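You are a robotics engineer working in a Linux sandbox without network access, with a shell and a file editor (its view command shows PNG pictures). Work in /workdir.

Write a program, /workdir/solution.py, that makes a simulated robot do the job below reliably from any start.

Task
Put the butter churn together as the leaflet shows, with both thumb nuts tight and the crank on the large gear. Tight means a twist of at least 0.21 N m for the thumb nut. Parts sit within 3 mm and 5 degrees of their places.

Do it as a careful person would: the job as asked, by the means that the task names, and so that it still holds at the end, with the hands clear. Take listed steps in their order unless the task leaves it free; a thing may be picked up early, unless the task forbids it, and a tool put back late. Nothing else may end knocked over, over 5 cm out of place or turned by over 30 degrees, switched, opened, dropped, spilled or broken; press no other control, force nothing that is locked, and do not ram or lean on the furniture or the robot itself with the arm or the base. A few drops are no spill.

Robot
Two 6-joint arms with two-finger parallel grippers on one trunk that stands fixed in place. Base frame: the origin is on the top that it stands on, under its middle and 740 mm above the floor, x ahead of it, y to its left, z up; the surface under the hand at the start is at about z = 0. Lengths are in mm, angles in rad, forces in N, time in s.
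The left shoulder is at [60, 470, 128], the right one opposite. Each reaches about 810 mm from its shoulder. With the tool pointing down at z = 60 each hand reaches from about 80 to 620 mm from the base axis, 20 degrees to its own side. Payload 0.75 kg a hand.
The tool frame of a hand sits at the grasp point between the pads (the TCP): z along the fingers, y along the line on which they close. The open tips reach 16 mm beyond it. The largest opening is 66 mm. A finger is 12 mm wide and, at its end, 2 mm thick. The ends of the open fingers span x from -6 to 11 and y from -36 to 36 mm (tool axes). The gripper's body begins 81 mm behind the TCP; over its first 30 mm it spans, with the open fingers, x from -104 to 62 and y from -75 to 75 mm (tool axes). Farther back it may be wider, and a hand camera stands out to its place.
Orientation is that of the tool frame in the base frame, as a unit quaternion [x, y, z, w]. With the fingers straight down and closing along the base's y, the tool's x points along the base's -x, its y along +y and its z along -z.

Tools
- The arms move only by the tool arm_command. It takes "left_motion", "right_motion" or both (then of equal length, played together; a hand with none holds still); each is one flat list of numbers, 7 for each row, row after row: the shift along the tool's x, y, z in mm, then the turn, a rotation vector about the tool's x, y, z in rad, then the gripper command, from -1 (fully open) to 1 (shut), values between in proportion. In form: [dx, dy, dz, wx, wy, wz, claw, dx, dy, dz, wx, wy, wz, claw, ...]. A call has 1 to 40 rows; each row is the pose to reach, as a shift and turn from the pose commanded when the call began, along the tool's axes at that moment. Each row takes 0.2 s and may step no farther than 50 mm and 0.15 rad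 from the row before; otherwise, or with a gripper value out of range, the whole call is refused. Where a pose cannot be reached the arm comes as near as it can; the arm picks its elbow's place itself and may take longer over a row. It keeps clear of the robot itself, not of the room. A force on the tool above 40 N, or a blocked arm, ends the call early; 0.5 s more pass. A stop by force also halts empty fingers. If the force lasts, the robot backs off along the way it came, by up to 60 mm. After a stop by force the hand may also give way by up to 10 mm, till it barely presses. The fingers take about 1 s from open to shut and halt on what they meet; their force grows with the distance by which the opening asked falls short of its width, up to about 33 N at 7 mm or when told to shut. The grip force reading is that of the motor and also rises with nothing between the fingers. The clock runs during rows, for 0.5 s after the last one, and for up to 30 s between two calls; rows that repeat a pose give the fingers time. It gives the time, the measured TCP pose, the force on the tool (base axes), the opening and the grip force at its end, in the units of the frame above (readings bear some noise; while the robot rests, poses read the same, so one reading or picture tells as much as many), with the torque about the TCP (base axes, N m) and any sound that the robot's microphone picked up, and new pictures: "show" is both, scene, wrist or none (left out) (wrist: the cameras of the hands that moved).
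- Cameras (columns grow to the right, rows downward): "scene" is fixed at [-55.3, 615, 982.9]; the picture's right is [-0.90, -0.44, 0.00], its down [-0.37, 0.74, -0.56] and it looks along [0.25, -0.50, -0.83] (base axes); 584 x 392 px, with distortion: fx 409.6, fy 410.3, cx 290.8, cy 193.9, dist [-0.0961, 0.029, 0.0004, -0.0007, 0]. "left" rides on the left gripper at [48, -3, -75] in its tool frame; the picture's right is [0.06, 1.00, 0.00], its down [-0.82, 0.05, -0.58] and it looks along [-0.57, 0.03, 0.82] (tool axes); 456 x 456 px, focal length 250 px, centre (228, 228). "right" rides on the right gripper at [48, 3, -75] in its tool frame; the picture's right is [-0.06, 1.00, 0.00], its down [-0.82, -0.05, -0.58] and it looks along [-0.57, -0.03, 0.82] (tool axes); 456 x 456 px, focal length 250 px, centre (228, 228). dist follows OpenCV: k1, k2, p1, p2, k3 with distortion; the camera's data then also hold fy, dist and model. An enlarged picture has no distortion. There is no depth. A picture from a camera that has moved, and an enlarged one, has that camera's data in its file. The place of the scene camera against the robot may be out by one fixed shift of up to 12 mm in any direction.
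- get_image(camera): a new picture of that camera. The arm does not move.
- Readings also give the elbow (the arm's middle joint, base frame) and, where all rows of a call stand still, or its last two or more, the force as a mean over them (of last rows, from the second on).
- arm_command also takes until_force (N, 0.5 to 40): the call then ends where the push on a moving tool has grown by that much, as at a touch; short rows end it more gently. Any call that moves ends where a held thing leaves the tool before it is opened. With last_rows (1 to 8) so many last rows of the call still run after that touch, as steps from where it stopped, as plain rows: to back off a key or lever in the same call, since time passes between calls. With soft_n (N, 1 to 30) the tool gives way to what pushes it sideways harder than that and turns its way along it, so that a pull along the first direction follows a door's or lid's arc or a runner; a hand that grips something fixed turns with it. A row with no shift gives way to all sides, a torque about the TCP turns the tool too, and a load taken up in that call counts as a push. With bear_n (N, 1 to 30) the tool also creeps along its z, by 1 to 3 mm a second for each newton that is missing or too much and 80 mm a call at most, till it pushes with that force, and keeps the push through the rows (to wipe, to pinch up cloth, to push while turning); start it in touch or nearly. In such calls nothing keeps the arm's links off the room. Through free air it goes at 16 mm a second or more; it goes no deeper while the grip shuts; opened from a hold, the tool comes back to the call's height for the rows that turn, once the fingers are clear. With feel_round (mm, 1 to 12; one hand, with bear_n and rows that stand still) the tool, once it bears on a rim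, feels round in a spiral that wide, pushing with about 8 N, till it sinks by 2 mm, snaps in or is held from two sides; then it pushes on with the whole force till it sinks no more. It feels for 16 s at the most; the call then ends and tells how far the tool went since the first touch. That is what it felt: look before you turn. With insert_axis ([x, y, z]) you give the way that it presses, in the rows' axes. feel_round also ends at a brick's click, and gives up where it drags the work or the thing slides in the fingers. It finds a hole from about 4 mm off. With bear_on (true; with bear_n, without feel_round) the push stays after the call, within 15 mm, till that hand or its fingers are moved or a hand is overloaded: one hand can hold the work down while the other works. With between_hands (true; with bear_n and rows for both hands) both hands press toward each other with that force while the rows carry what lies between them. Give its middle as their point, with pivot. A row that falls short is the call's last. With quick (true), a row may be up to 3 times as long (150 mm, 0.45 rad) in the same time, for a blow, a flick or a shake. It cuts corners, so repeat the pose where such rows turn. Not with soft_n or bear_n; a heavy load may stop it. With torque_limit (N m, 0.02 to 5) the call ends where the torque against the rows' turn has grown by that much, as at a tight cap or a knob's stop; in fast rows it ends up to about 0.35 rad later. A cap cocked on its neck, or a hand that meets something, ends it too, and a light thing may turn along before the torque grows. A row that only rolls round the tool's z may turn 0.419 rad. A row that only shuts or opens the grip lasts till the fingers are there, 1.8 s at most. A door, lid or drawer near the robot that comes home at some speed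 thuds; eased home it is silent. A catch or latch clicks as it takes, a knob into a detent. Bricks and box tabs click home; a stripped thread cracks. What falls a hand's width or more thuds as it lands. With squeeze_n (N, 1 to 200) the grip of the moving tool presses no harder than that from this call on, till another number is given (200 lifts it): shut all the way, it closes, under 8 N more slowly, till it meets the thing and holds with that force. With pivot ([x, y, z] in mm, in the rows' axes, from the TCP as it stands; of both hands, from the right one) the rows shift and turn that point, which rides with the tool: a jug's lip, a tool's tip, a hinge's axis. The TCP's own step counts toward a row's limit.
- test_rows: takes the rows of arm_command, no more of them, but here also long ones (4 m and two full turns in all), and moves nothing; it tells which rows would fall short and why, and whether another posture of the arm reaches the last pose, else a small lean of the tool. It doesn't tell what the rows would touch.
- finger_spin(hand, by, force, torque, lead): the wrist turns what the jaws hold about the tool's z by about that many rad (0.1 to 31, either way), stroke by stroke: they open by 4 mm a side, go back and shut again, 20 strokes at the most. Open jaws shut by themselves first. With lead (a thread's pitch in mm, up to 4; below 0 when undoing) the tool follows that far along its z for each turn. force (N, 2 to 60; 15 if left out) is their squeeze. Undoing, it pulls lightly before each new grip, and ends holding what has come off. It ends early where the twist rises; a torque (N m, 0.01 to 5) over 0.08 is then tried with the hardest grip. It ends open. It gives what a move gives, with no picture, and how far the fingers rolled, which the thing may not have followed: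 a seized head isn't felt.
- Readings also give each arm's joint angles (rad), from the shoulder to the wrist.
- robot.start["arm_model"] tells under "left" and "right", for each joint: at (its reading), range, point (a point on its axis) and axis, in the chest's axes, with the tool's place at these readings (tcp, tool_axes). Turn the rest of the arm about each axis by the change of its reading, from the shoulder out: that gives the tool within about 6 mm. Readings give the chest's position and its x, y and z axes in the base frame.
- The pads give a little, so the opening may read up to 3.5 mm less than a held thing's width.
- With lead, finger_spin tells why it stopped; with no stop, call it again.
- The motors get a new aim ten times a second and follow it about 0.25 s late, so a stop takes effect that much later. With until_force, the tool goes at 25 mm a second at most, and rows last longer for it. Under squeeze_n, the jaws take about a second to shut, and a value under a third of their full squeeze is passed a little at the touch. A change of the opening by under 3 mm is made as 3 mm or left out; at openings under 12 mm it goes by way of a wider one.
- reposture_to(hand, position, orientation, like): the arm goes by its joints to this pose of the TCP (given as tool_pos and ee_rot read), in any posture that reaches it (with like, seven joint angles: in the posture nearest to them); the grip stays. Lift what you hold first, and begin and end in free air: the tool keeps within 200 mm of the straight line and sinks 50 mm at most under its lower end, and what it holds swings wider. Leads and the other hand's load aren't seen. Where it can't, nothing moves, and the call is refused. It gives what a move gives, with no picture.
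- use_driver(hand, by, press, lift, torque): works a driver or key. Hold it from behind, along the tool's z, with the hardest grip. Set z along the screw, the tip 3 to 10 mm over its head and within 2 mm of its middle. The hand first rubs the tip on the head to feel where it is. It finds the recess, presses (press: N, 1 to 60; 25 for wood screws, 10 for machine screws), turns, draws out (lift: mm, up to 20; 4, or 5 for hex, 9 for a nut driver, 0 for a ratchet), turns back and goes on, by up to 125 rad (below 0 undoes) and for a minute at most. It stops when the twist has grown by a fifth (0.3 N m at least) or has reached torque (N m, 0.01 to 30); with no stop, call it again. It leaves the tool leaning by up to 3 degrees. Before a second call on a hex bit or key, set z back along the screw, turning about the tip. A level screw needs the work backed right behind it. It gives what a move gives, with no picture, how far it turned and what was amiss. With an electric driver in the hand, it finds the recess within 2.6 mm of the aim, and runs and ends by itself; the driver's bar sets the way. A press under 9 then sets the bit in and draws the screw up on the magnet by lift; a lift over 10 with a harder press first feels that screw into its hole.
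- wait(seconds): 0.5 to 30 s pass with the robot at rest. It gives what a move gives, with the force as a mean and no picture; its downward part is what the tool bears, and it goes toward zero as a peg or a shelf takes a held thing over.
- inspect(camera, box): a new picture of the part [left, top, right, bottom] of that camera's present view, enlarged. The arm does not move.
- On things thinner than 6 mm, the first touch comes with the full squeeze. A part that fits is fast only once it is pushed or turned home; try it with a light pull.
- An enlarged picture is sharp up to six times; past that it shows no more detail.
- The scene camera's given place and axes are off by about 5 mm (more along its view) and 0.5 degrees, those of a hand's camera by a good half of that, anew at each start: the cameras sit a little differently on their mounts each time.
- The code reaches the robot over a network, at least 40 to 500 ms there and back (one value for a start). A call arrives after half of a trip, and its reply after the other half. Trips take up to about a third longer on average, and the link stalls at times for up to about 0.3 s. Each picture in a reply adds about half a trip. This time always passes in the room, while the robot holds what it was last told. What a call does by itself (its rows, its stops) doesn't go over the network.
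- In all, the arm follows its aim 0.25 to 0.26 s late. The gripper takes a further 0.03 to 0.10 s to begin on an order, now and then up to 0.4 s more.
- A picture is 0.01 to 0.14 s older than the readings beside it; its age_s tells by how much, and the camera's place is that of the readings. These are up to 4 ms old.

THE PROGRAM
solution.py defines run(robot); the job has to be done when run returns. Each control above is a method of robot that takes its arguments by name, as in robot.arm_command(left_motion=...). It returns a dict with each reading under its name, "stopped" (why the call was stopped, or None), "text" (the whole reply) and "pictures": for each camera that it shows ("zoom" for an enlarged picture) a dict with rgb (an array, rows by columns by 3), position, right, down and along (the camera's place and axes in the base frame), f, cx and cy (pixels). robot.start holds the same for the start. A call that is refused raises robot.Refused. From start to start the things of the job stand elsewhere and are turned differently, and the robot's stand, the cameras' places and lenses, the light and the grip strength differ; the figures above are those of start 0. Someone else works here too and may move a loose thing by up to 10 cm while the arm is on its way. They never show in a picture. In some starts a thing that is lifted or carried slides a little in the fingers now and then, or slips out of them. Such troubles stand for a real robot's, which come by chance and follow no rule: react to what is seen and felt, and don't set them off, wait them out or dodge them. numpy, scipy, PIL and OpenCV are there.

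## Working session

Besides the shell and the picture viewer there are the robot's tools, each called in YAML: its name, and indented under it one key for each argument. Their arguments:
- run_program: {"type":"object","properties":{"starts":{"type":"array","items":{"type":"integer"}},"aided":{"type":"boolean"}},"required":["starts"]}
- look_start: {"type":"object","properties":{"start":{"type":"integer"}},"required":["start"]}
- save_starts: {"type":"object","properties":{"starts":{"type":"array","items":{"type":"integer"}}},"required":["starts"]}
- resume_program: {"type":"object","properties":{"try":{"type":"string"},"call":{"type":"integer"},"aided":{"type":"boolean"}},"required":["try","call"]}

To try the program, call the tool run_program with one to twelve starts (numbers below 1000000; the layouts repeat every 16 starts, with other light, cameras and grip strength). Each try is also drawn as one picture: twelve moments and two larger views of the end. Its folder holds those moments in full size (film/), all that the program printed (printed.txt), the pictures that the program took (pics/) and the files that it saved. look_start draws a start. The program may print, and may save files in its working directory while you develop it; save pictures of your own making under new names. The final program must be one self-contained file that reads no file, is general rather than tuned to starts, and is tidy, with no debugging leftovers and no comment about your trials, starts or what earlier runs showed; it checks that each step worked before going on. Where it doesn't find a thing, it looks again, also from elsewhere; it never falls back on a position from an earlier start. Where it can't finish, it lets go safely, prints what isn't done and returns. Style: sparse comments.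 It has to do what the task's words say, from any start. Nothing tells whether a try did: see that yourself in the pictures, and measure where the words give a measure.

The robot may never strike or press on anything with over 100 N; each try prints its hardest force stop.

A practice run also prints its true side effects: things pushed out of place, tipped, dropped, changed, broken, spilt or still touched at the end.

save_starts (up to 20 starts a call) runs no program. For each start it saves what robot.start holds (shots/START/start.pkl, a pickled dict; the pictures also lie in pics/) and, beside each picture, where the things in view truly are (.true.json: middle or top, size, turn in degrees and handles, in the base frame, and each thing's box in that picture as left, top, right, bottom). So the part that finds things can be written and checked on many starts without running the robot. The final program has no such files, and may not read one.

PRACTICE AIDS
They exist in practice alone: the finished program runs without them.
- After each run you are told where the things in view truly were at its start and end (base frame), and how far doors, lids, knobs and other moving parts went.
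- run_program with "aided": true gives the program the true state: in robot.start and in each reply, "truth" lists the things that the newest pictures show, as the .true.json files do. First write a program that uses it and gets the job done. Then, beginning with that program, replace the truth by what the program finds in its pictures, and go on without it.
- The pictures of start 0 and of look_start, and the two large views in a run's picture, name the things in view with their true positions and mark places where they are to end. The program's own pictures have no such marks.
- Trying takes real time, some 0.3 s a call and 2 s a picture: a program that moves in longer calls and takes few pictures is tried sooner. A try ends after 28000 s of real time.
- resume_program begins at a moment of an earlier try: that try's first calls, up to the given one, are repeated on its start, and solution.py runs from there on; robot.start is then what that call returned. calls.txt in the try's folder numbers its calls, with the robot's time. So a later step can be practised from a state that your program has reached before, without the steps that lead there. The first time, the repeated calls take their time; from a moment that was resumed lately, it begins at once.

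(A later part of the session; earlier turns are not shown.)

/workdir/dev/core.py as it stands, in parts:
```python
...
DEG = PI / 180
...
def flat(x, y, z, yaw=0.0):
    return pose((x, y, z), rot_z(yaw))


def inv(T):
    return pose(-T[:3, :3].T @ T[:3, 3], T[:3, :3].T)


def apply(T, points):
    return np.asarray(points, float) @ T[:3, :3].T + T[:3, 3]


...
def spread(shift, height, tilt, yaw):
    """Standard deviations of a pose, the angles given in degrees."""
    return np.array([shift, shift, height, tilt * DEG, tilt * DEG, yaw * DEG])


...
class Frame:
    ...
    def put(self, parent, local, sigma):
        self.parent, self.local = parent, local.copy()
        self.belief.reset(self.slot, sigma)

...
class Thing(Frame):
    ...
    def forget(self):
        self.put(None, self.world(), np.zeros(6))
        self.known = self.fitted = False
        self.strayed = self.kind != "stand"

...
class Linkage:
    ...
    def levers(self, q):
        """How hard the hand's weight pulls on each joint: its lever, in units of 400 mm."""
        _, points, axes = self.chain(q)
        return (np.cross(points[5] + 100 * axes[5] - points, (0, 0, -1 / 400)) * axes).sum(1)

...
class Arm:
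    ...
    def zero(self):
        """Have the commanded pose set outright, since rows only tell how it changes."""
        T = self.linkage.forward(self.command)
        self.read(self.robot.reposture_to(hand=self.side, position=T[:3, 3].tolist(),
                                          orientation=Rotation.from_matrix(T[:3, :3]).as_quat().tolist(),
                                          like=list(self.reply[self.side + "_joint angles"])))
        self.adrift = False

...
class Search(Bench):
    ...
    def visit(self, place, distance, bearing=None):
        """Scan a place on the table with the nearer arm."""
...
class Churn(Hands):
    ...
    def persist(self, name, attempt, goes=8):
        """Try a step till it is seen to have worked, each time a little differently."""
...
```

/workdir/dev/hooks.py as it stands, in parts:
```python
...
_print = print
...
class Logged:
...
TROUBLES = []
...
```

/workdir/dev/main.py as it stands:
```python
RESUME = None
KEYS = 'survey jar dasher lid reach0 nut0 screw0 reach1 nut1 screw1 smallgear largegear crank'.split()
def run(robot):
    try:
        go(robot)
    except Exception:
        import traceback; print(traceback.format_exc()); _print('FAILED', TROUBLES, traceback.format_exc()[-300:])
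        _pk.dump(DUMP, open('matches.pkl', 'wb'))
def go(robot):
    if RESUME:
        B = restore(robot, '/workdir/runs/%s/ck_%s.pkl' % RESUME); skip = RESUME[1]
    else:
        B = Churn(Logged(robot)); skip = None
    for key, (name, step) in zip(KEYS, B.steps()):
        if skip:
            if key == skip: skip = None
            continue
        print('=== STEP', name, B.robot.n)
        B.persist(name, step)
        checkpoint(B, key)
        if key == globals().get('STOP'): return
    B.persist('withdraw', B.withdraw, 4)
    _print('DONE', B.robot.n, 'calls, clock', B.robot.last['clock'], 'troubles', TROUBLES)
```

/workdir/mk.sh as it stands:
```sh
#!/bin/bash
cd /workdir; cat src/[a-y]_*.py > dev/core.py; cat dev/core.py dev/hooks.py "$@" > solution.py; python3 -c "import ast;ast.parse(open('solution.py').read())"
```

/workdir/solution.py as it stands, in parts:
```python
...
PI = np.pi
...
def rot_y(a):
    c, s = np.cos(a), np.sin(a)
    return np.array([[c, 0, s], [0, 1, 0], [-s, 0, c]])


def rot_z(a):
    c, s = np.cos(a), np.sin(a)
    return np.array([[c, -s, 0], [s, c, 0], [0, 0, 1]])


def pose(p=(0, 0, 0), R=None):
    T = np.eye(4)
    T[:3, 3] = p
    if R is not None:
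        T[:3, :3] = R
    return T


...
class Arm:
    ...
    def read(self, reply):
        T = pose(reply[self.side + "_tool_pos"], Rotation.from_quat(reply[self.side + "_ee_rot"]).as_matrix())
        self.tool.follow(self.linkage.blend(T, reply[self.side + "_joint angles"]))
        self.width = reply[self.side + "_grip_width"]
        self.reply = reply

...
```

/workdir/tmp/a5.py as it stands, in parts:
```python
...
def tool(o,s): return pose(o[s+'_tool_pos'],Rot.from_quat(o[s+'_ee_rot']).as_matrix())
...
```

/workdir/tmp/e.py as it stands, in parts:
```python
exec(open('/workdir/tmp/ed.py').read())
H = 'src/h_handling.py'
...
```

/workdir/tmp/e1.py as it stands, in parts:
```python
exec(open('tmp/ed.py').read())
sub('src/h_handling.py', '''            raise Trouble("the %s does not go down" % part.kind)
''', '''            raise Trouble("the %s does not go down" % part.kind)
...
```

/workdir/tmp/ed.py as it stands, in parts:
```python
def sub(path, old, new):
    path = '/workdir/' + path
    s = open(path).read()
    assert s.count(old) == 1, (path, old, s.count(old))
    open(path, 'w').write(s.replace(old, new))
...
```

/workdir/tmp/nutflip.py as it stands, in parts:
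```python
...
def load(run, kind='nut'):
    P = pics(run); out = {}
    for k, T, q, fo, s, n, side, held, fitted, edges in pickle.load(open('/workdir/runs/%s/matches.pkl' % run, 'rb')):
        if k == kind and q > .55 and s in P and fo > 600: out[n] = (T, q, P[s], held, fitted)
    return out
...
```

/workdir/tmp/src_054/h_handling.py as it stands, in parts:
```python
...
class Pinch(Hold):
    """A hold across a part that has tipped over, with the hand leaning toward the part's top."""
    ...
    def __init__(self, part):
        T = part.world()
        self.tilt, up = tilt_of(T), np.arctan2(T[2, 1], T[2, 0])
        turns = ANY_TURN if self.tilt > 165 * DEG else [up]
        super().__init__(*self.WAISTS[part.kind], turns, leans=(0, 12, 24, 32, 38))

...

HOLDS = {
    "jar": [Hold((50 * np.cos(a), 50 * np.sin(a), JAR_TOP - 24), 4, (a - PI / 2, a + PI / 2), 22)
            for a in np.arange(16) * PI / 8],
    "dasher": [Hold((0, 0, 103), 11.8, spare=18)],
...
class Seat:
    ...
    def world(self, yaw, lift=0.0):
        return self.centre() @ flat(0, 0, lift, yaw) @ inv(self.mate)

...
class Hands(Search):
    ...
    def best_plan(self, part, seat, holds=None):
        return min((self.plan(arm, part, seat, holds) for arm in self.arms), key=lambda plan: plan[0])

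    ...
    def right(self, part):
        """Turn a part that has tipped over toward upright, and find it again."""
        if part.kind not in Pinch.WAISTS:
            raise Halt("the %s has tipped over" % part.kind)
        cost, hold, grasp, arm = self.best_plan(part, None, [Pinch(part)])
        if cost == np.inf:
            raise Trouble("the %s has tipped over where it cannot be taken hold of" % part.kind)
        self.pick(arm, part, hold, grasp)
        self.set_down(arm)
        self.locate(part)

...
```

run_program:
  starts: [105,106,107,108,109,110,111,112,113,114,115,116]

```text
start 105: the program ran to its end; ended at 1307 s after 646 calls; force stops 0; side effects: none; picture: runs/057_start105/film.png
truly, at the start (base frame, mm): churn stand middle [358.0, 29.0, 82.0], turned 40.0 degrees; churn jar middle [428.0, 288.0, 64.0], turned -91.0 degrees; churn dasher middle [407.0, 419.0, 77.0], turned -148.0 degrees; churn lid middle [430.0, -340.0, 22.0], turned -90.0 degrees; small gear middle [338.0, -325.0, 14.0], turned -90.0 degrees; large gear middle [278.0, -257.0, 22.0], turned 103.0 degrees; churn crank middle [196.0, -346.0, 22.0], turned -73.0 degrees; thumb nut middle [342.0, 319.0, 12.0], turned -111.0 degrees; thumb nut middle [338.0, -390.0, 12.0], turned -174.0 degrees; grey prep tray middle [368.0, -340.0, 6.0], turned -90.0 degrees; churn leaflet middle [613.0, -20.0, 133.0], turned -90.0 degrees; teal prep tray middle [373.0, 344.0, 6.0], turned -91.0 degrees; napkin middle [326.0, -634.0, 18.0], its own corners [[304.0, -635.0, 1.0], [258.0, -707.0, 1.0], [353.0, -636.0, 1.0], [361.0, -510.0, 3.0]], 23% lying open
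truly, at the end (base frame, mm): churn stand middle [357.0, 32.0, 82.0], turned 43.0 degrees; churn jar middle [356.0, 31.0, 76.0], turned -143.0 degrees; churn dasher middle [357.0, 33.0, 95.0], turned 127.0 degrees; churn lid middle [357.0, 32.0, 148.0], turned -137.0 degrees; small gear middle [357.0, 32.0, 158.0], turned -143.0 degrees; large gear middle [385.0, 2.0, 166.0], turned 70.0 degrees; churn crank middle [394.0, 27.0, 191.0], turned 70.0 degrees; thumb nut middle [419.0, 90.0, 155.0], turned -125.0 degrees; thumb nut middle [295.0, -26.0, 155.0], turned -171.0 degrees; napkin middle [326.0, -634.0, 18.0], its own corners [[304.0, -635.0, 1.0], [258.0, -707.0, 1.0], [353.0, -636.0, 1.0], [361.0, -510.0, 3.0]], 23% lying open; teal prep tray middle [373.0, 344.0, 6.0], turned -91.0 degrees; grey prep tray middle [368.0, -340.0, 6.0], turned -90.0 degrees
The churn is assembled.

start 106: the program ran to its end; ended at 1204 s after 680 calls; force stops 0; side effects: none; picture: runs/057_start106/film.png
truly, at the start (base frame, mm): churn stand middle [416.0, -24.0, 82.0], turned 97.0 degrees; churn jar middle [423.0, 295.0, 64.0], turned -90.0 degrees; churn dasher middle [292.0, 358.0, 77.0], turned -19.0 degrees; churn lid middle [431.0, -292.0, 22.0], turned -89.0 degrees; small gear middle [339.0, -279.0, 14.0], turned -89.0 degrees; large gear middle [298.0, -219.0, 22.0], turned -89.0 degrees; churn crank middle [185.0, -251.0, 22.0], turned 100.0 degrees; thumb nut middle [473.0, 403.0, 12.0], turned 160.0 degrees; thumb nut middle [345.0, -358.0, 12.0], turned 91.0 degrees; grey prep tray middle [369.0, -293.0, 6.0], turned -89.0 degrees; churn leaflet middle [613.0, 30.0, 133.0], turned -90.0 degrees; teal prep tray middle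 [368.0, 350.0, 6.0], turned -90.0 degrees; napkin middle [326.0, -584.0, 18.0], its own corners [[304.0, -585.0, 1.0], [258.0, -657.0, 1.0], [353.0, -586.0, 1.0], [361.0, -460.0, 3.0]], 23% lying open
truly, at the end (base frame, mm): churn stand middle [413.0, -18.0, 82.0], turned 94.0 degrees; churn jar middle [414.0, -19.0, 76.0], turned -171.0 degrees; churn dasher middle [414.0, -18.0, 95.0], turned -134.0 degrees; churn lid middle [413.0, -18.0, 148.0], turned -86.0 degrees; small gear middle [414.0, -18.0, 158.0], turned -44.0 degrees; large gear middle [454.0, -15.0, 166.0], turned -15.0 degrees; churn crank middle [448.0, -41.0, 191.0], turned -105.0 degrees; thumb nut middle [407.0, 66.0, 155.0], turned 15.0 degrees; thumb nut middle [420.0, -103.0, 155.0], turned 90.0 degrees; napkin middle [326.0, -584.0, 18.0], its own corners [[304.0, -585.0, 1.0], [258.0, -657.0, 1.0], [353.0, -586.0, 1.0], [361.0, -460.0, 3.0]], 23% lying open; teal prep tray middle [368.0, 350.0, 6.0], turned -90.0 degrees; grey prep tray middle [369.0, -293.0, 6.0], turned -89.0 degrees
Could not yet put the lid on: the right arm was stopped: stopped in row 7 (right hand): the held thing left the tool; the commanded pose is now the measured one
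The churn is assembled.

start 107: the program ran to its end; ended at 982 s after 606 calls; force stops 0; side effects: none; picture: runs/057_start107/film.png
truly, at the start (base frame, mm): churn stand middle [415.0, -13.0, 82.0], turned 87.0 degrees; churn jar middle [407.0, 275.0, 64.0], turned -77.0 degrees; churn dasher middle [256.0, 375.0, 77.0], turned -179.0 degrees; churn lid middle [432.0, -349.0, 22.0], turned -92.0 degrees; small gear middle [337.0, -344.0, 14.0], turned 125.0 degrees; large gear middle [302.0, -270.0, 22.0], turned -92.0 degrees; churn crank middle [106.0, -318.0, 22.0], turned 127.0 degrees; thumb nut middle [393.0, 357.0, 12.0], turned -145.0 degrees; thumb nut middle [343.0, -412.0, 12.0], turned 88.0 degrees; grey prep tray middle [370.0, -347.0, 6.0], turned -92.0 degrees; napkin middle [326.0, -634.0, 18.0], its own corners [[304.0, -635.0, 1.0], [258.0, -707.0, 1.0], [353.0, -636.0, 1.0], [361.0, -510.0, 3.0]], 23% lying open; teal prep tray middle [341.0, 316.0, 6.0], turned -77.0 degrees
truly, at the end (base frame, mm): churn stand middle [408.0, -12.0, 82.0], turned 86.0 degrees; churn jar middle [409.0, -13.0, 76.0], turned -147.0 degrees; churn dasher middle [408.0, -11.0, 95.0], turned 51.0 degrees; churn lid middle [408.0, -11.0, 148.0], turned -94.0 degrees; small gear middle [407.0, -11.0, 158.0], turned 141.0 degrees; large gear middle [448.0, -14.0, 166.0], turned -160.0 degrees; churn crank middle [424.0, -23.0, 191.0], turned -160.0 degrees; thumb nut middle [413.0, 73.0, 155.0], turned -139.0 degrees; thumb nut middle [402.0, -96.0, 155.0], turned 96.0 degrees; napkin middle [326.0, -634.0, 18.0], its own corners [[304.0, -635.0, 1.0], [258.0, -707.0, 1.0], [353.0, -636.0, 1.0], [361.0, -510.0, 3.0]], 23%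 lying open; grey prep tray middle [370.0, -347.0, 6.0], turned -92.0 degrees; teal prep tray middle [341.0, 316.0, 6.0], turned -77.0 degrees
The churn is assembled.

start 108: the program ran to its end; ended at 1169 s after 660 calls; force stops 0; side effects: none; picture: runs/057_start108/film.png
truly, at the start (base frame, mm): churn stand middle [344.0, 41.0, 82.0], turned -53.0 degrees; churn jar middle [426.0, 279.0, 64.0], turned -86.0 degrees; churn dasher middle [295.0, 329.0, 77.0], turned -30.0 degrees; churn lid middle [427.0, -305.0, 22.0], turned -94.0 degrees; small gear middle [337.0, -313.0, 14.0], turned -92.0 degrees; large gear middle [303.0, -239.0, 22.0], turned -124.0 degrees; churn crank middle [195.0, -327.0, 22.0], turned -25.0 degrees; thumb nut middle [448.0, 399.0, 12.0], turned 116.0 degrees; thumb nut middle [336.0, -363.0, 12.0], turned 86.0 degrees; grey prep tray middle [366.0, -300.0, 6.0], turned -94.0 degrees; teal prep tray middle [367.0, 329.0, 6.0], turned -86.0 degrees; napkin middle [326.0, -584.0, 18.0], its own corners [[304.0, -585.0, 1.0], [258.0, -657.0, 1.0], [353.0, -586.0, 1.0], [361.0, -460.0, 3.0]], 23% lying open
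truly, at the end (base frame, mm): churn stand middle [336.0, 28.0, 82.0], turned -61.0 degrees; churn jar middle [336.0, 28.0, 76.0], turned -132.0 degrees; churn dasher middle [335.0, 28.0, 95.0], turned -63.0 degrees; churn lid middle [335.0, 28.0, 148.0], turned -61.0 degrees; small gear middle [336.0, 29.0, 158.0], turned -154.0 degrees; large gear middle [371.0, 47.0, 166.0], turned -176.0 degrees; churn crank middle [373.0, 21.0, 191.0], turned -86.0 degrees; thumb nut middle [295.0, 103.0, 155.0], turned 132.0 degrees; thumb nut middle [377.0, -46.0, 155.0], turned -45.0 degrees; napkin middle [326.0, -584.0, 18.0], its own corners [[304.0, -585.0, 1.0], [258.0, -657.0, 1.0], [353.0, -586.0, 1.0], [361.0, -460.0, 3.0]], 23% lying open; teal prep tray middle [367.0, 329.0, 6.0], turned -86.0 degrees; grey prep tray middle [366.0, -300.0, 6.0], turned -94.0 degrees
Could not yet put the lid on: the lid cannot reach its place in this grip
The churn is assembled.

start 109: the program ran to its end; ended at 1052 s after 619 calls; force stops 0; side effects: none; picture: runs/057_start109/film.png
truly, at the start (base frame, mm): churn stand middle [296.0, -18.0, 82.0], turned -146.0 degrees; churn jar middle [247.0, 202.0, 64.0], turned 77.0 degrees; churn dasher middle [302.0, 348.0, 77.0], turned -57.0 degrees; churn lid middle [374.0, -319.0, 22.0], turned -88.0 degrees; small gear middle [282.0, -307.0, 14.0], turned -88.0 degrees; large gear middle [240.0, -248.0, 22.0], turned -88.0 degrees; churn crank middle [229.0, -374.0, 26.0], turned -88.0 degrees; thumb nut middle [401.0, 263.0, 12.0], turned 70.0 degrees; thumb nut middle [287.0, -406.0, 12.0], turned -143.0 degrees; grey prep tray middle [312.0, -321.0, 6.0], turned -88.0 degrees; churn leaflet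 middle [563.0, -44.0, 133.0], turned -93.0 degrees; teal prep tray middle [307.0, 266.0, 6.0], turned -89.0 degrees; napkin middle [276.0, -634.0, 18.0], its own corners [[254.0, -635.0, 1.0], [208.0, -707.0, 1.0], [303.0, -636.0, 1.0], [311.0, -510.0, 3.0]], 23% lying open
truly, at the end (base frame, mm): churn stand middle [295.0, -17.0, 82.0], turned -144.0 degrees; churn jar middle [295.0, -18.0, 76.0], turned 135.0 degrees; churn dasher middle [295.0, -18.0, 95.0], turned -84.0 degrees; churn lid middle [295.0, -18.0, 148.0], turned -144.0 degrees; small gear middle [295.0, -19.0, 158.0], turned 6.0 degrees; large gear middle [319.0, -51.0, 166.0], turned -73.0 degrees; churn crank middle [344.0, -43.0, 191.0], turned 16.0 degrees; thumb nut middle [364.0, 32.0, 155.0], turned 44.0 degrees; thumb nut middle [226.0, -67.0, 155.0], turned -176.0 degrees; napkin middle [276.0, -634.0, 18.0], its own corners [[254.0, -635.0, 1.0], [208.0, -707.0, 1.0], [303.0, -636.0, 1.0], [311.0, -510.0, 3.0]], 23% lying open; grey prep tray middle [312.0, -321.0, 6.0], turned -88.0 degrees; teal prep tray middle [307.0, 266.0, 6.0], turned -89.0 degrees
The churn is assembled.

start 110: the program ran to its end; ended at 701 s after 444 calls; force stops 0; side effects: none; picture: runs/057_start110/film.png
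truly, at the start (base frame, mm): churn stand middle [340.0, 73.0, 82.0], turned -145.0 degrees; churn jar middle [384.0, 331.0, 64.0], turned -100.0 degrees; churn dasher middle [390.0, 458.0, 77.0], turned 178.0 degrees; churn lid middle [430.0, -240.0, 22.0], turned -90.0 degrees; small gear middle [338.0, -225.0, 14.0], turned -90.0 degrees; large gear middle [298.0, -165.0, 22.0], turned -90.0 degrees; churn crank middle [167.0, -242.0, 22.0], turned -48.0 degrees; thumb nut middle [290.0, 367.0, 12.0], turned -19.0 degrees; thumb nut middle [337.0, -288.0, 12.0], turned 9.0 degrees; grey prep tray middle [368.0, -240.0, 6.0], turned -90.0 degrees; churn leaflet middle [603.0, 141.0, 133.0], turned -90.0 degrees; teal prep tray middle [340.0, 394.0, 6.0], turned -100.0 degrees; napkin middle [326.0, -534.0, 18.0], its own corners [[304.0, -535.0, 1.0], [259.0, -607.0, 1.0], [353.0, -536.0, 1.0], [361.0, -410.0, 3.0]], 23% lying open
truly, at the end (base frame, mm): churn stand middle [334.0, 75.0, 82.0], turned -148.0 degrees; churn jar middle [335.0, 76.0, 76.0], turned -146.0 degrees; churn dasher middle [334.0, 74.0, 95.0], turned 92.0 degrees; churn lid middle [334.0, 74.0, 148.0], turned -148.0 degrees; small gear middle [338.0, -225.0, 14.0], turned -90.0 degrees; large gear middle [298.0, -165.0, 22.0], turned -90.0 degrees; churn crank middle [167.0, -242.0, 22.0], turned -48.0 degrees; thumb nut middle [254.0, 180.0, 13.0], turned -75.0 degrees; thumb nut middle [262.0, 30.0, 155.0], turned 57.0 degrees; napkin middle [326.0, -534.0, 18.0], its own corners [[304.0, -535.0, 1.0], [259.0, -607.0, 1.0], [353.0, -536.0, 1.0], [361.0, -410.0, 3.0]], 23% lying open; teal prep tray middle [340.0, 394.0, 6.0], turned -100.0 degrees; grey prep tray middle [368.0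, -240.0, 6.0], turned -90.0 degrees
Could not yet put the dasher in the jar: the dasher is not where it was
Could not yet put on the second thumb nut: the left arm was stopped: stopped in row 5 (left hand): the held thing left the tool; the commanded pose is now the measured one
Could not yet put on the second thumb nut: the nut has tipped over where it cannot be taken hold of
Could not yet put on the second thumb nut: the nut has tipped over where it cannot be taken hold of
Could not yet put on the second thumb nut: the nut has tipped over where it cannot be taken hold of
Could not yet put on the second thumb nut: the nut has tipped over where it cannot be taken hold of
Could not yet put on the second thumb nut: the nut has tipped over where it cannot be taken hold of
Could not yet put on the second thumb nut: the nut has tipped over where it cannot be taken hold of
Could not yet put on the second thumb nut: the nut has tipped over where it cannot be taken hold of
Stopped, as no try worked. Not done: put on the second thumb nut; tighten the second thumb nut; put on the small gear; put on the large gear; put on the crank.

start 111: the program ran to its end; ended at 1330 s after 673 calls; force stops 0; side effects: none; picture: runs/057_start111/film.png
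truly, at the start (base frame, mm): churn stand middle [333.0, -42.0, 82.0], turned -3.0 degrees; churn jar middle [395.0, 276.0, 64.0], turned -100.0 degrees; churn dasher middle [289.0, 366.0, 77.0], turned -29.0 degrees; churn lid middle [430.0, -340.0, 22.0], turned -90.0 degrees; small gear middle [338.0, -325.0, 14.0], turned -90.0 degrees; large gear middle [298.0, -265.0, 22.0], turned -90.0 degrees; churn crank middle [166.0, -324.0, 22.0], turned -83.0 degrees; thumb nut middle [395.0, 382.0, 12.0], turned -170.0 degrees; thumb nut middle [343.0, -405.0, 12.0], turned 90.0 degrees; grey prep tray middle [368.0, -340.0, 6.0], turned -90.0 degrees; teal prep tray middle [351.0, 340.0, 6.0], turned -100.0 degrees; napkin middle [326.0, -634.0, 18.0], its own corners [[304.0, -635.0, 1.0], [258.0, -707.0, 1.0], [353.0, -636.0, 1.0], [361.0, -510.0, 3.0]], 23% lying open; churn leaflet middle [613.0, -20.0, 133.0], turned -90.0 degrees
truly, at the end (base frame, mm): churn stand middle [334.0, -65.0, 82.0], turned -15.0 degrees; churn jar middle [334.0, -66.0, 76.0], turned 156.0 degrees; churn dasher middle [335.0, -65.0, 95.0], turned -73.0 degrees; churn lid middle [335.0, -64.0, 148.0], turned 165.0 degrees; small gear middle [335.0, -65.0, 158.0], turned -73.0 degrees; large gear middle [324.0, -104.0, 166.0], turned -95.0 degrees; churn crank middle [327.0, -77.0, 191.0], turned 85.0 degrees; thumb nut middle [252.0, -44.0, 155.0], turned 141.0 degrees; thumb nut middle [416.0, -87.0, 155.0], turned 25.0 degrees; napkin middle [326.0, -634.0, 18.0], its own corners [[304.0, -635.0, 1.0], [258.0, -707.0, 1.0], [353.0, -636.0, 1.0], [361.0, -510.0, 3.0]], 23% lying open; teal prep tray middle [351.0, 340.0, 6.0], turned -100.0 degrees; grey prep tray middle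 [368.0, -340.0, 6.0], turned -90.0 degrees
The churn is assembled.

start 112: the program ran to its end; ended at 996 s after 618 calls; force stops 0; side effects: none; picture: runs/057_start112/film.png
truly, at the start (base frame, mm): churn stand middle [304.0, 27.0, 82.0], turned 6.0 degrees; churn jar middle [445.0, 377.0, 64.0], turned -89.0 degrees; churn dasher middle [311.0, 461.0, 77.0], turned 52.0 degrees; churn lid middle [441.0, -282.0, 22.0], turned 81.0 degrees; small gear middle [338.0, -225.0, 14.0], turned -90.0 degrees; large gear middle [298.0, -165.0, 22.0], turned -90.0 degrees; churn crank middle [153.0, -281.0, 22.0], turned -26.0 degrees; thumb nut middle [475.0, 462.0, 12.0], turned -84.0 degrees; thumb nut middle [279.0, -348.0, 12.0], turned -24.0 degrees; grey prep tray middle [368.0, -240.0, 6.0], turned -90.0 degrees; churn leaflet middle [613.0, 80.0, 133.0], turned -90.0 degrees; napkin middle [326.0, -534.0, 18.0], its own corners [[304.0, -535.0, 1.0], [258.0, -607.0, 1.0], [353.0, -536.0, 1.0], [361.0, -410.0, 3.0]], 23% lying open; teal prep tray middle [389.0, 432.0, 6.0], turned -89.0 degrees
truly, at the end (base frame, mm): churn stand middle [304.0, 45.0, 82.0], turned 12.0 degrees; churn jar middle [303.0, 44.0, 76.0], turned -120.0 degrees; churn dasher middle [303.0, 45.0, 95.0], turned 41.0 degrees; churn lid middle [303.0, 45.0, 148.0], turned 12.0 degrees; small gear middle [303.0, 45.0, 158.0], turned -139.0 degrees; large gear middle [295.0, 85.0, 166.0], turned -158.0 degrees; churn crank middle [270.0, 75.0, 191.0], turned -158.0 degrees; thumb nut middle [387.0, 62.0, 155.0], turned -144.0 degrees; thumb nut middle [220.0, 28.0, 155.0], turned 127.0 degrees; napkin middle [326.0, -534.0, 18.0], its own corners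 [[304.0, -535.0, 1.0], [258.0, -607.0, 1.0], [353.0, -536.0, 1.0], [361.0, -410.0, 3.0]], 23% lying open; teal prep tray middle [389.0, 432.0, 6.0], turned -89.0 degrees; grey prep tray middle [368.0, -240.0, 6.0], turned -90.0 degrees
The churn is assembled.

start 113: the program ran to its end; ended at 1025 s after 632 calls; force stops 0; side effects: none; picture: runs/057_start113/film.png
truly, at the start (base frame, mm): churn stand middle [262.0, 250.0, 82.0], turned 104.0 degrees; churn jar middle [347.0, 545.0, 64.0], turned 178.0 degrees; churn dasher middle [221.0, 639.0, 77.0], turned -75.0 degrees; churn lid middle [382.0, -124.0, 22.0], turned -91.0 degrees; small gear middle [290.0, -108.0, 14.0], turned -91.0 degrees; large gear middle [274.0, -30.0, 22.0], turned 89.0 degrees; churn crank middle [124.0, -154.0, 22.0], turned 165.0 degrees; thumb nut middle [294.0, -188.0, 12.0], turned 89.0 degrees; napkin middle [276.0, -384.0, 18.0], its own corners [[254.0, -385.0, 1.0], [208.0, -457.0, 1.0], [303.0, -386.0, 1.0], [311.0, -260.0, 3.0]], 23% lying open; churn leaflet middle [563.0, 230.0, 133.0], turned -90.0 degrees; teal prep tray middle [290.0, 595.0, 6.0], turned -75.0 degrees; grey prep tray middle [320.0, -123.0, 6.0], turned -91.0 degrees
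truly, at the end (base frame, mm): churn stand middle [260.0, 249.0, 82.0], turned 105.0 degrees; churn jar middle [259.0, 249.0, 76.0], turned 117.0 degrees; churn dasher middle [260.0, 249.0, 95.0], turned -137.0 degrees; churn lid middle [260.0, 249.0, 148.0], turned -75.0 degrees; small gear middle [261.0, 249.0, 158.0], turned -47.0 degrees; large gear middle [299.0, 259.0, 166.0], turned 116.0 degrees; churn crank middle [310.0, 235.0, 191.0], turned -64.0 degrees; thumb nut middle [238.0, 332.0, 155.0], turned 177.0 degrees; thumb nut middle [282.0, 167.0, 155.0], turned 102.0 degrees; napkin middle [276.0, -384.0, 18.0], its own corners [[254.0, -385.0, 1.0], [208.0, -457.0, 1.0], [303.0, -386.0, 1.0], [311.0, -260.0, 3.0]], 23% lying open; teal prep tray middle [290.0, 595.0, 6.0], turned -75.0 degrees
The churn is assembled.

start 114: the program ran to its end; ended at 1026 s after 626 calls; force stops 0; side effects: none; picture: runs/057_start114/film.png
truly, at the start (base frame, mm): churn stand middle [319.0, 0.0, 82.0], turned 30.0 degrees; churn jar middle [382.0, 262.0, 64.0], turned -106.0 degrees; churn dasher middle [296.0, 412.0, 77.0], turned 55.0 degrees; churn lid middle [430.0, -290.0, 22.0], turned -90.0 degrees; small gear middle [338.0, -275.0, 14.0], turned -90.0 degrees; large gear middle [283.0, -201.0, 22.0], turned -26.0 degrees; churn crank middle [164.0, -254.0, 22.0], turned 84.0 degrees; thumb nut middle [470.0, 381.0, 12.0], turned 5.0 degrees; thumb nut middle [335.0, -397.0, 12.0], turned 103.0 degrees; grey prep tray middle [368.0, -290.0, 6.0], turned -90.0 degrees; napkin middle [326.0, -584.0, 18.0], its own corners [[304.0, -585.0, 1.0], [258.0, -657.0, 1.0], [353.0, -586.0, 1.0], [361.0, -460.0, 3.0]], 23% lying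 open; teal prep tray middle [344.0, 330.0, 6.0], turned -106.0 degrees
truly, at the end (base frame, mm): churn stand middle [317.0, 15.0, 82.0], turned 38.0 degrees; churn jar middle [318.0, 14.0, 76.0], turned -137.0 degrees; churn dasher middle [316.0, 14.0, 95.0], turned 70.0 degrees; churn lid middle [316.0, 14.0, 148.0], turned -142.0 degrees; small gear middle [316.0, 14.0, 158.0], turned -110.0 degrees; large gear middle [341.0, -17.0, 166.0], turned 31.0 degrees; churn crank middle [354.0, -40.0, 191.0], turned -59.0 degrees; thumb nut middle [384.0, 67.0, 155.0], turned -113.0 degrees; thumb nut middle [250.0, -37.0, 155.0], turned -159.0 degrees; napkin middle [326.0, -584.0, 18.0], its own corners [[304.0, -585.0, 1.0], [258.0, -657.0, 1.0], [353.0, -586.0, 1.0], [361.0, -460.0, 3.0]], 23% lying open; teal prep tray middle [344.0, 330.0, 6.0], turned -106.0 degrees; grey prep tray middle [368.0, -290.0, 6.0], turned -90.0 degrees
Could not yet put the dasher in the jar: the dasher is not where it was
The churn is assembled.

start 115: the program ran to its end; ended at 1062 s after 678 calls; force stops 0; side effects: none; picture: runs/057_start115/film.png
truly, at the start (base frame, mm): churn stand middle [299.0, 58.0, 82.0], turned 95.0 degrees; churn jar middle [305.0, 278.0, 64.0], turned -149.0 degrees; churn dasher middle [236.0, 405.0, 77.0], turned -86.0 degrees; churn lid middle [380.0, -290.0, 22.0], turned -90.0 degrees; small gear middle [288.0, -300.0, 14.0], turned -13.0 degrees; large gear middle [248.0, -215.0, 22.0], turned -90.0 degrees; churn crank middle [134.0, -249.0, 22.0], turned 136.0 degrees; thumb nut middle [379.0, 412.0, 12.0], turned -132.0 degrees; thumb nut middle [293.0, -355.0, 12.0], turned 90.0 degrees; churn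 leaflet middle [559.0, 22.0, 133.0], turned -90.0 degrees; grey prep tray middle [318.0, -290.0, 6.0], turned -90.0 degrees; teal prep tray middle [295.0, 348.0, 6.0], turned -86.0 degrees
truly, at the end (base frame, mm): churn stand middle [297.0, 55.0, 82.0], turned 94.0 degrees; churn jar middle [297.0, 55.0, 76.0], turned -140.0 degrees; churn dasher middle [298.0, 56.0, 95.0], turned -75.0 degrees; churn lid middle [297.0, 56.0, 148.0], turned -86.0 degrees; small gear middle [298.0, 56.0, 158.0], turned -75.0 degrees; large gear middle [337.0, 58.0, 166.0], turned -164.0 degrees; churn crank middle [344.0, 33.0, 191.0], turned -74.0 degrees; thumb nut middle [291.0, 140.0, 155.0], turned 150.0 degrees; thumb nut middle [303.0, -30.0, 155.0], turned 120.0 degrees; napkin middle [276.0, -584.0, 18.0], its own corners [[254.0, -585.0, 1.0], [209.0, -657.0, 1.0], [303.0, -586.0, 1.0], [311.0, -460.0, 3.0]], 23% lying open; teal prep tray middle [295.0, 348.0, 6.0], turned -86.0 degrees; grey prep tray middle [318.0, -290.0, 6.0], turned -90.0 degrees
Could not yet put the dasher in the jar: the dasher is not where it was
Could not yet put the lid on: the right arm was stopped: stopped in row 1 (right hand): the held thing left the tool; the commanded pose is now the measured one
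Could not yet put the lid on: the right arm was stopped: stopped in row 6 (right hand): the held thing left the tool; the commanded pose is now the measured one
The churn is assembled.

start 116: the program ran to its end; ended at 1132 s after 661 calls; force stops 0; side effects: none; picture: runs/057_start116/film.png
truly, at the start (base frame, mm): churn stand middle [348.0, -51.0, 82.0], turned 172.0 degrees; churn jar middle [389.0, 273.0, 64.0], turned -77.0 degrees; churn dasher middle [302.0, 406.0, 77.0], turned -164.0 degrees; churn lid middle [428.0, -329.0, 22.0], turned -92.0 degrees; small gear middle [336.0, -310.0, 14.0], turned -92.0 degrees; large gear middle [299.0, -249.0, 22.0], turned -92.0 degrees; churn crank middle [152.0, -343.0, 22.0], turned 56.0 degrees; thumb nut middle [404.0, 409.0, 12.0], turned 8.0 degrees; thumb nut middle [329.0, -371.0, 12.0], turned -169.0 degrees; grey prep tray middle [366.0, -327.0, 6.0], turned -92.0 degrees; churn leaflet middle [613.0, -20.0, 133.0], turned -90.0 degrees; teal prep tray middle [371.0, 342.0, 6.0], turned -85.0 degrees
truly, at the end (base frame, mm): churn stand middle [345.0, -71.0, 82.0], turned 165.0 degrees; churn jar middle [345.0, -70.0, 76.0], turned -178.0 degrees; churn dasher middle [345.0, -70.0, 95.0], turned 45.0 degrees; churn lid middle [346.0, -70.0, 148.0], turned 165.0 degrees; small gear middle [346.0, -70.0, 158.0], turned -47.0 degrees; large gear middle [335.0, -110.0, 166.0], turned -58.0 degrees; churn crank middle [357.0, -96.0, 191.0], turned 33.0 degrees; thumb nut middle [263.0, -48.0, 155.0], turned -20.0 degrees; thumb nut middle [427.0, -93.0, 155.0], turned -126.0 degrees; napkin middle [326.0, -634.0, 18.0], its own corners [[304.0, -635.0, 1.0],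 [258.0, -707.0, 1.0], [353.0, -636.0, 1.0], [361.0, -510.0, 3.0]], 23% lying open; teal prep tray middle [371.0, 342.0, 6.0], turned -85.0 degrees; grey prep tray middle [366.0, -327.0, 6.0], turned -92.0 degrees
The churn is assembled.
```

```bash
cd /workdir; cp solution.py tmp/final_057.py; cat dev/tip.py; python3 - <<'EOF'
exec(open('/workdir/tmp/ed.py').read())
sub('src/h_handling.py', '''leans=(0, 12, 24, 32, 38))''', '''leans=(0, 12, 24, 32, 38, -12, -24, -36))''')
sub('src/h_handling.py', '''

HOLDS = {''', '''

class FacePinch(Hold):
    """A hold by the two faces of a part that stands on edge."""

    FACES = {"nut": (4, 15), "small gear": (6, 19), "large gear": (21, 9.2), "crank": (5, 11)}

    def __init__(self, part):
        T, (radius, width) = part.world(), self.FACES[part.kind]
        self.up = np.arctan2(T[2, 1], T[2, 0])
        super().__init__(rot_z(self.up) @ (radius, 0, width / 2), width, leans=(0, 15, -15, 30, -30, 45, -45))

    def grasps(self):
        for lean, roll in product(self.leans, (PI / 2, -PI / 2)):
            R = rot_z(self.up + lean) @ rot_y(-PI / 2) @ rot_z(roll)
            yield 3 * lean ** 2, pose(self.point - R @ (self.pad, 0, 10), R)


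HOLDS = {''')
sub('src/h_handling.py', '''        cost, hold, grasp, arm = self.best_plan(part, None, [Pinch(part)])
''', '''        cost, hold, grasp, arm = self.best_plan(part, None, [Pinch(part)])
        if cost == np.inf and part.kind in FacePinch.FACES:
            cost, hold, grasp, arm = self.best_plan(part, None, [FacePinch(part)])
''')
EOF
./mk.sh dev/main.py; tail -12 runs/057_start110/calls.txt; ls runs/057_start110/ runs/057_start110/pics | tail -12
```

```text
def tumble(B, part, turns=None):
    """Turn a part about 76 degrees farther over and let go."""
    hold = Pinch(part); hold.leans = -np.array([38, 32, 24]) * DEG
    if hold.tilt < 0.5: hold.turns = ANY_TURN if turns is None else turns
    _g = hold.grasps
    hold.grasps = lambda: ((-c, g) for c, g in _g())
    cost, _, grasp, arm = min((B.plan(arm, part, None, [hold]) for arm in B.arms), key=lambda p: p[0])
    assert cost < np.inf
    B.pick(arm, part, hold, grasp); del hold.grasps
    room, grasp = B.room(arm), inv(part.local)
    hand = Room(arm, [t for t in B.things if t is not part], hold.opening)
    axis = np.cross((0, 0, 1), grasp[:3, 2])
    for extra in (56, 50, 44, 38, 32):
        lie = part.shape.resting(turn(axis * (PI - tilt_of(grasp) + extra * DEG) / norm(axis)))
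        for seat in islice(B.table_seats(part, [arm], lie), 3, 30):
            seat.turns = [yaw for yaw in seat.turns if hand.cost(seat.world(yaw) @ grasp) < 3.5]
            if seat.turns and B.placing(room, grasp, seat)[0] < 5:
                seat.turns = [y for y in seat.turns if room.cost(seat.world(y, 24) @ grasp, 4) < 4]; seat.turns = [seat.turns[RNG.integers(len(seat.turns))]]
                B.place(arm, seat); part.forget(); B.locate(part)
                _print('tumbled', part.kind, P6(part.world()), B.robot.n)
                return
def run(robot):
    B = restore(robot, '/workdir/runs/%s/ck_%s.pkl' % RESUME)
    for name, times, turns in TIPS:
        part = B.nuts[0] if name == 'nut' else getattr(B, name)
        try:
            for _ in range(times): tumble(B, part, turns)
            checkpoint(B, 'tipped%s%d' % (name, times))
            for _ in range(3):
                if tilt_of(part.world()) > 35 * DEG:
                    B.right(part); _print('   righted', P6(part.world()), B.robot.n)
        except (Trouble, Halt, AssertionError) as t:
            _print('  TROUBLE', name, t, B.robot.n); B.recover(); B.empty_hands()
            if not part.known: B.things.remove(part)
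433 685.7 s inspect
434 686.6 s arm_command
435 688.8 s arm_command
436 690.5 s arm_command
437 691.5 s arm_command
438 691.7 s get_image
439 692.0 s inspect
440 692.9 s arm_command
441 695.1 s arm_command
442 699.4 s arm_command
443 700.4 s arm_command
444 701.1 s reposture_to
474_left.json
474_left.png
475_zoom.json
475_zoom.png
480_left.json
480_left.png
481_zoom.json
481_zoom.png
486_left.json
486_left.png
487_zoom.json
487_zoom.png
```

View /workdir/runs/057_start110/film.png

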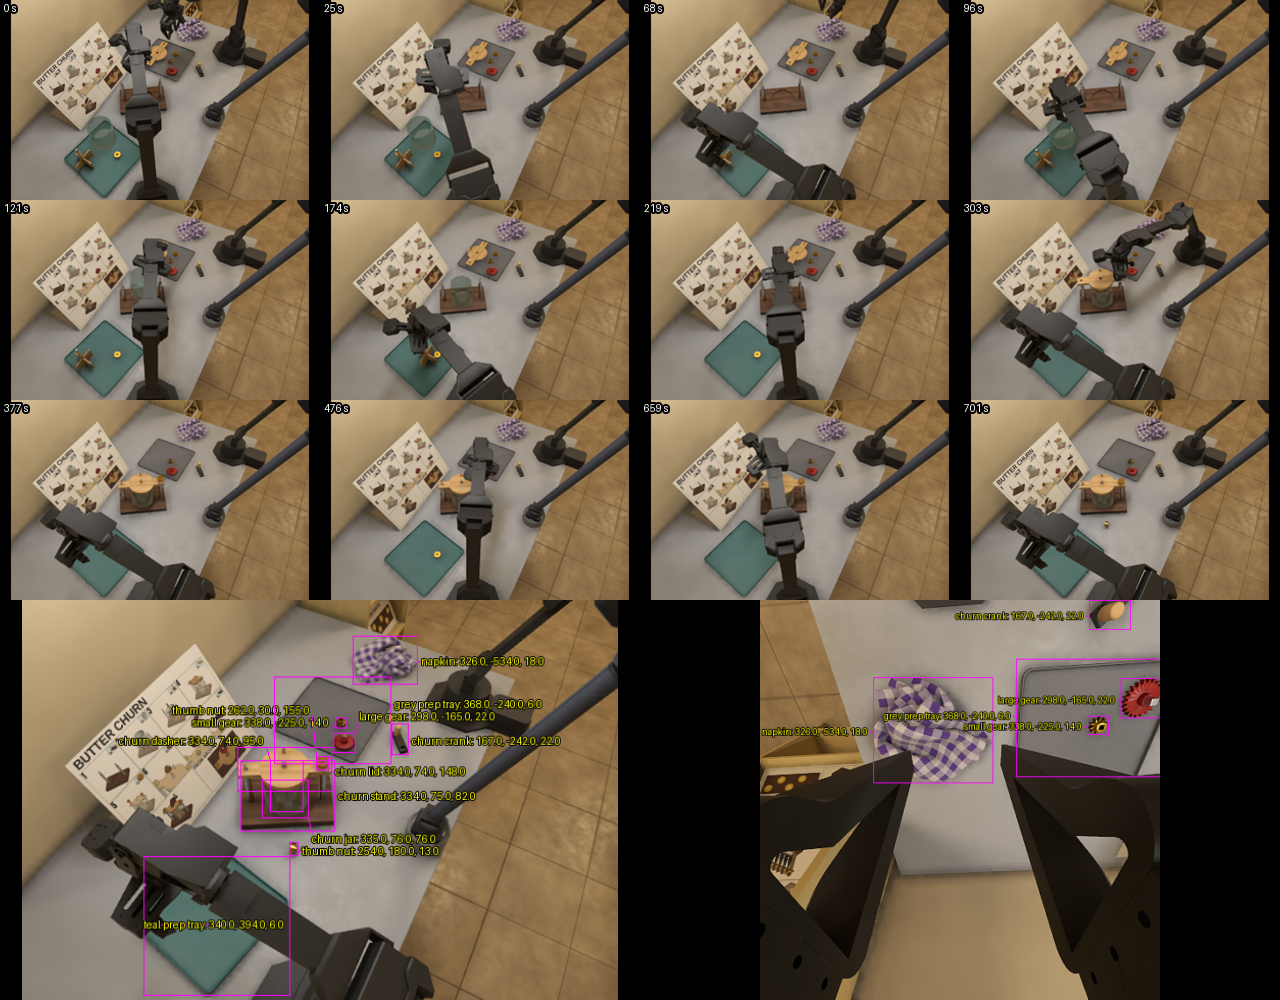

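save_starts:
  starts: [110]

```text
shots/110: start.pkl, pics/000_scene.true.json, pics/000_right.true.json, pics/000_left.true.json
```

```bash
cd /workdir; cat > dev/seed.py <<'EOF'
def seeded(robot, number, stand, fitted, loose):
    now = robot.start; r = Logged(robot); r.start = _pk.load(open('/workdir/shots/%d/start.pkl' % number, 'rb'))
    B = Churn(r); r.start = now
    for a in B.arms:
        a.read(now); a.sag = -a.DROOP * a.linkage.levers(a.tool.q); a.command = a.tool.q + a.sag; a.zero()
    B.stand.put(None, flat(*stand[:2], 0, stand[2] * DEG), spread(2, .1, .03, 1)); B.stand.known = True
    for t, (x, y, z, yaw) in fitted(B):
        t.put(B.stand, inv(B.stand.world()) @ flat(x, y, z, yaw * DEG), spread(1, .5, .5, 1)); t.known = t.fitted = True
    for t, (x, y, z, yaw) in loose(B):
        t.put(None, flat(x, y, z, yaw * DEG), spread(2, 1, .5, 1)); t.known = True
    return B
EOF
cat > tmp/t110.py <<'EOF'
def go(robot):
    B = seeded(robot, 110, (334, 75, -148), lambda B: [(B.jar, (335, 76, 16, 0)), (B.dasher, (334, 74, 22, 92)), (B.lid, (334, 74, B.LID_Z, -148)), (B.nuts[0], (262, 30, B.NUT_DOWN, 57))],
        lambda B: [(B.small, (338, -225, 4, -90)), (B.large, (298, -165, 4, -90)), (B.crank, (167, -242, 0, -48)), (B.things[9], (340, 394, 0, -100)), (B.things[10], (368, -240, 0, -90)), (B.nuts[1], (254, 180, 0, 0))])
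    B.posts.sort(key=lambda x: apply(B.stand.world(), (x, 0, 0))[1])
    B.visit((330, 170), 450); B.nuts[1].forget()
    B.persist('nut', partial(B.fit_nut, 1)); _print('DONE', TROUBLES)
EOF
./mk.sh dev/main.py dev/seed.py tmp/t110.py
```

```text
(no output)
```

resume_program:
  try: "057_start110"
  call: 444

```text
start 110: the program ran to its end; ended at 1974 s after 772 calls; force stops 0; side effects: none; picture: runs/059_start110/film.png
truly, at the start (base frame, mm): churn stand middle [340.0, 73.0, 82.0], turned -145.0 degrees; churn jar middle [384.0, 331.0, 64.0], turned -100.0 degrees; churn dasher middle [390.0, 458.0, 77.0], turned 178.0 degrees; churn lid middle [430.0, -240.0, 22.0], turned -90.0 degrees; small gear middle [338.0, -225.0, 14.0], turned -90.0 degrees; large gear middle [298.0, -165.0, 22.0], turned -90.0 degrees; churn crank middle [167.0, -242.0, 22.0], turned -48.0 degrees; thumb nut middle [290.0, 367.0, 12.0], turned -19.0 degrees; thumb nut middle [337.0, -288.0, 12.0], turned 9.0 degrees; grey prep tray middle [368.0, -240.0, 6.0], turned -90.0 degrees; churn leaflet middle [603.0, 141.0, 133.0], turned -90.0 degrees; teal prep tray middle [340.0, 394.0, 6.0], turned -100.0 degrees; napkin middle [326.0, -534.0, 18.0], its own corners [[304.0, -535.0, 1.0], [259.0, -607.0, 1.0], [353.0, -536.0, 1.0], [361.0, -410.0, 3.0]], 23% lying open
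truly, at the end (base frame, mm): churn stand middle [334.0, 75.0, 82.0], turned -148.0 degrees; churn jar middle [335.0, 75.0, 76.0], turned -146.0 degrees; churn dasher middle [334.0, 74.0, 95.0], turned 92.0 degrees; churn lid middle [334.0, 74.0, 148.0], turned -148.0 degrees; small gear middle [338.0, -225.0, 14.0], turned -90.0 degrees; large gear middle [298.0, -165.0, 22.0], turned -90.0 degrees; churn crank middle [167.0, -242.0, 22.0], turned -48.0 degrees; thumb nut middle [406.0, 120.0, 163.0], turned 153.0 degrees; thumb nut middle [262.0, 30.0, 155.0], turned 57.0 degrees; churn leaflet middle [603.0, 141.0, 133.0], turned -90.0 degrees; napkin middle [326.0, -534.0, 18.0], its own corners [[304.0, -535.0, 1.0], [259.0, -607.0, 1.0], [353.0, -536.0, 1.0], [361.0, -410.0, 3.0]], 23% lying open; teal prep tray middle [340.0, 394.0, 6.0], turned -100.0 degrees; grey prep tray middle [368.0, -240.0, 6.0], turned -90.0 degrees
DONE ['the nut cannot be brought within reach', 'the nut cannot be brought within reach', 'the nut cannot be brought within reach', 'the nut cannot be brought within reach', 'the left arm was stopped: stopped in row 7 (left hand): the ']
```

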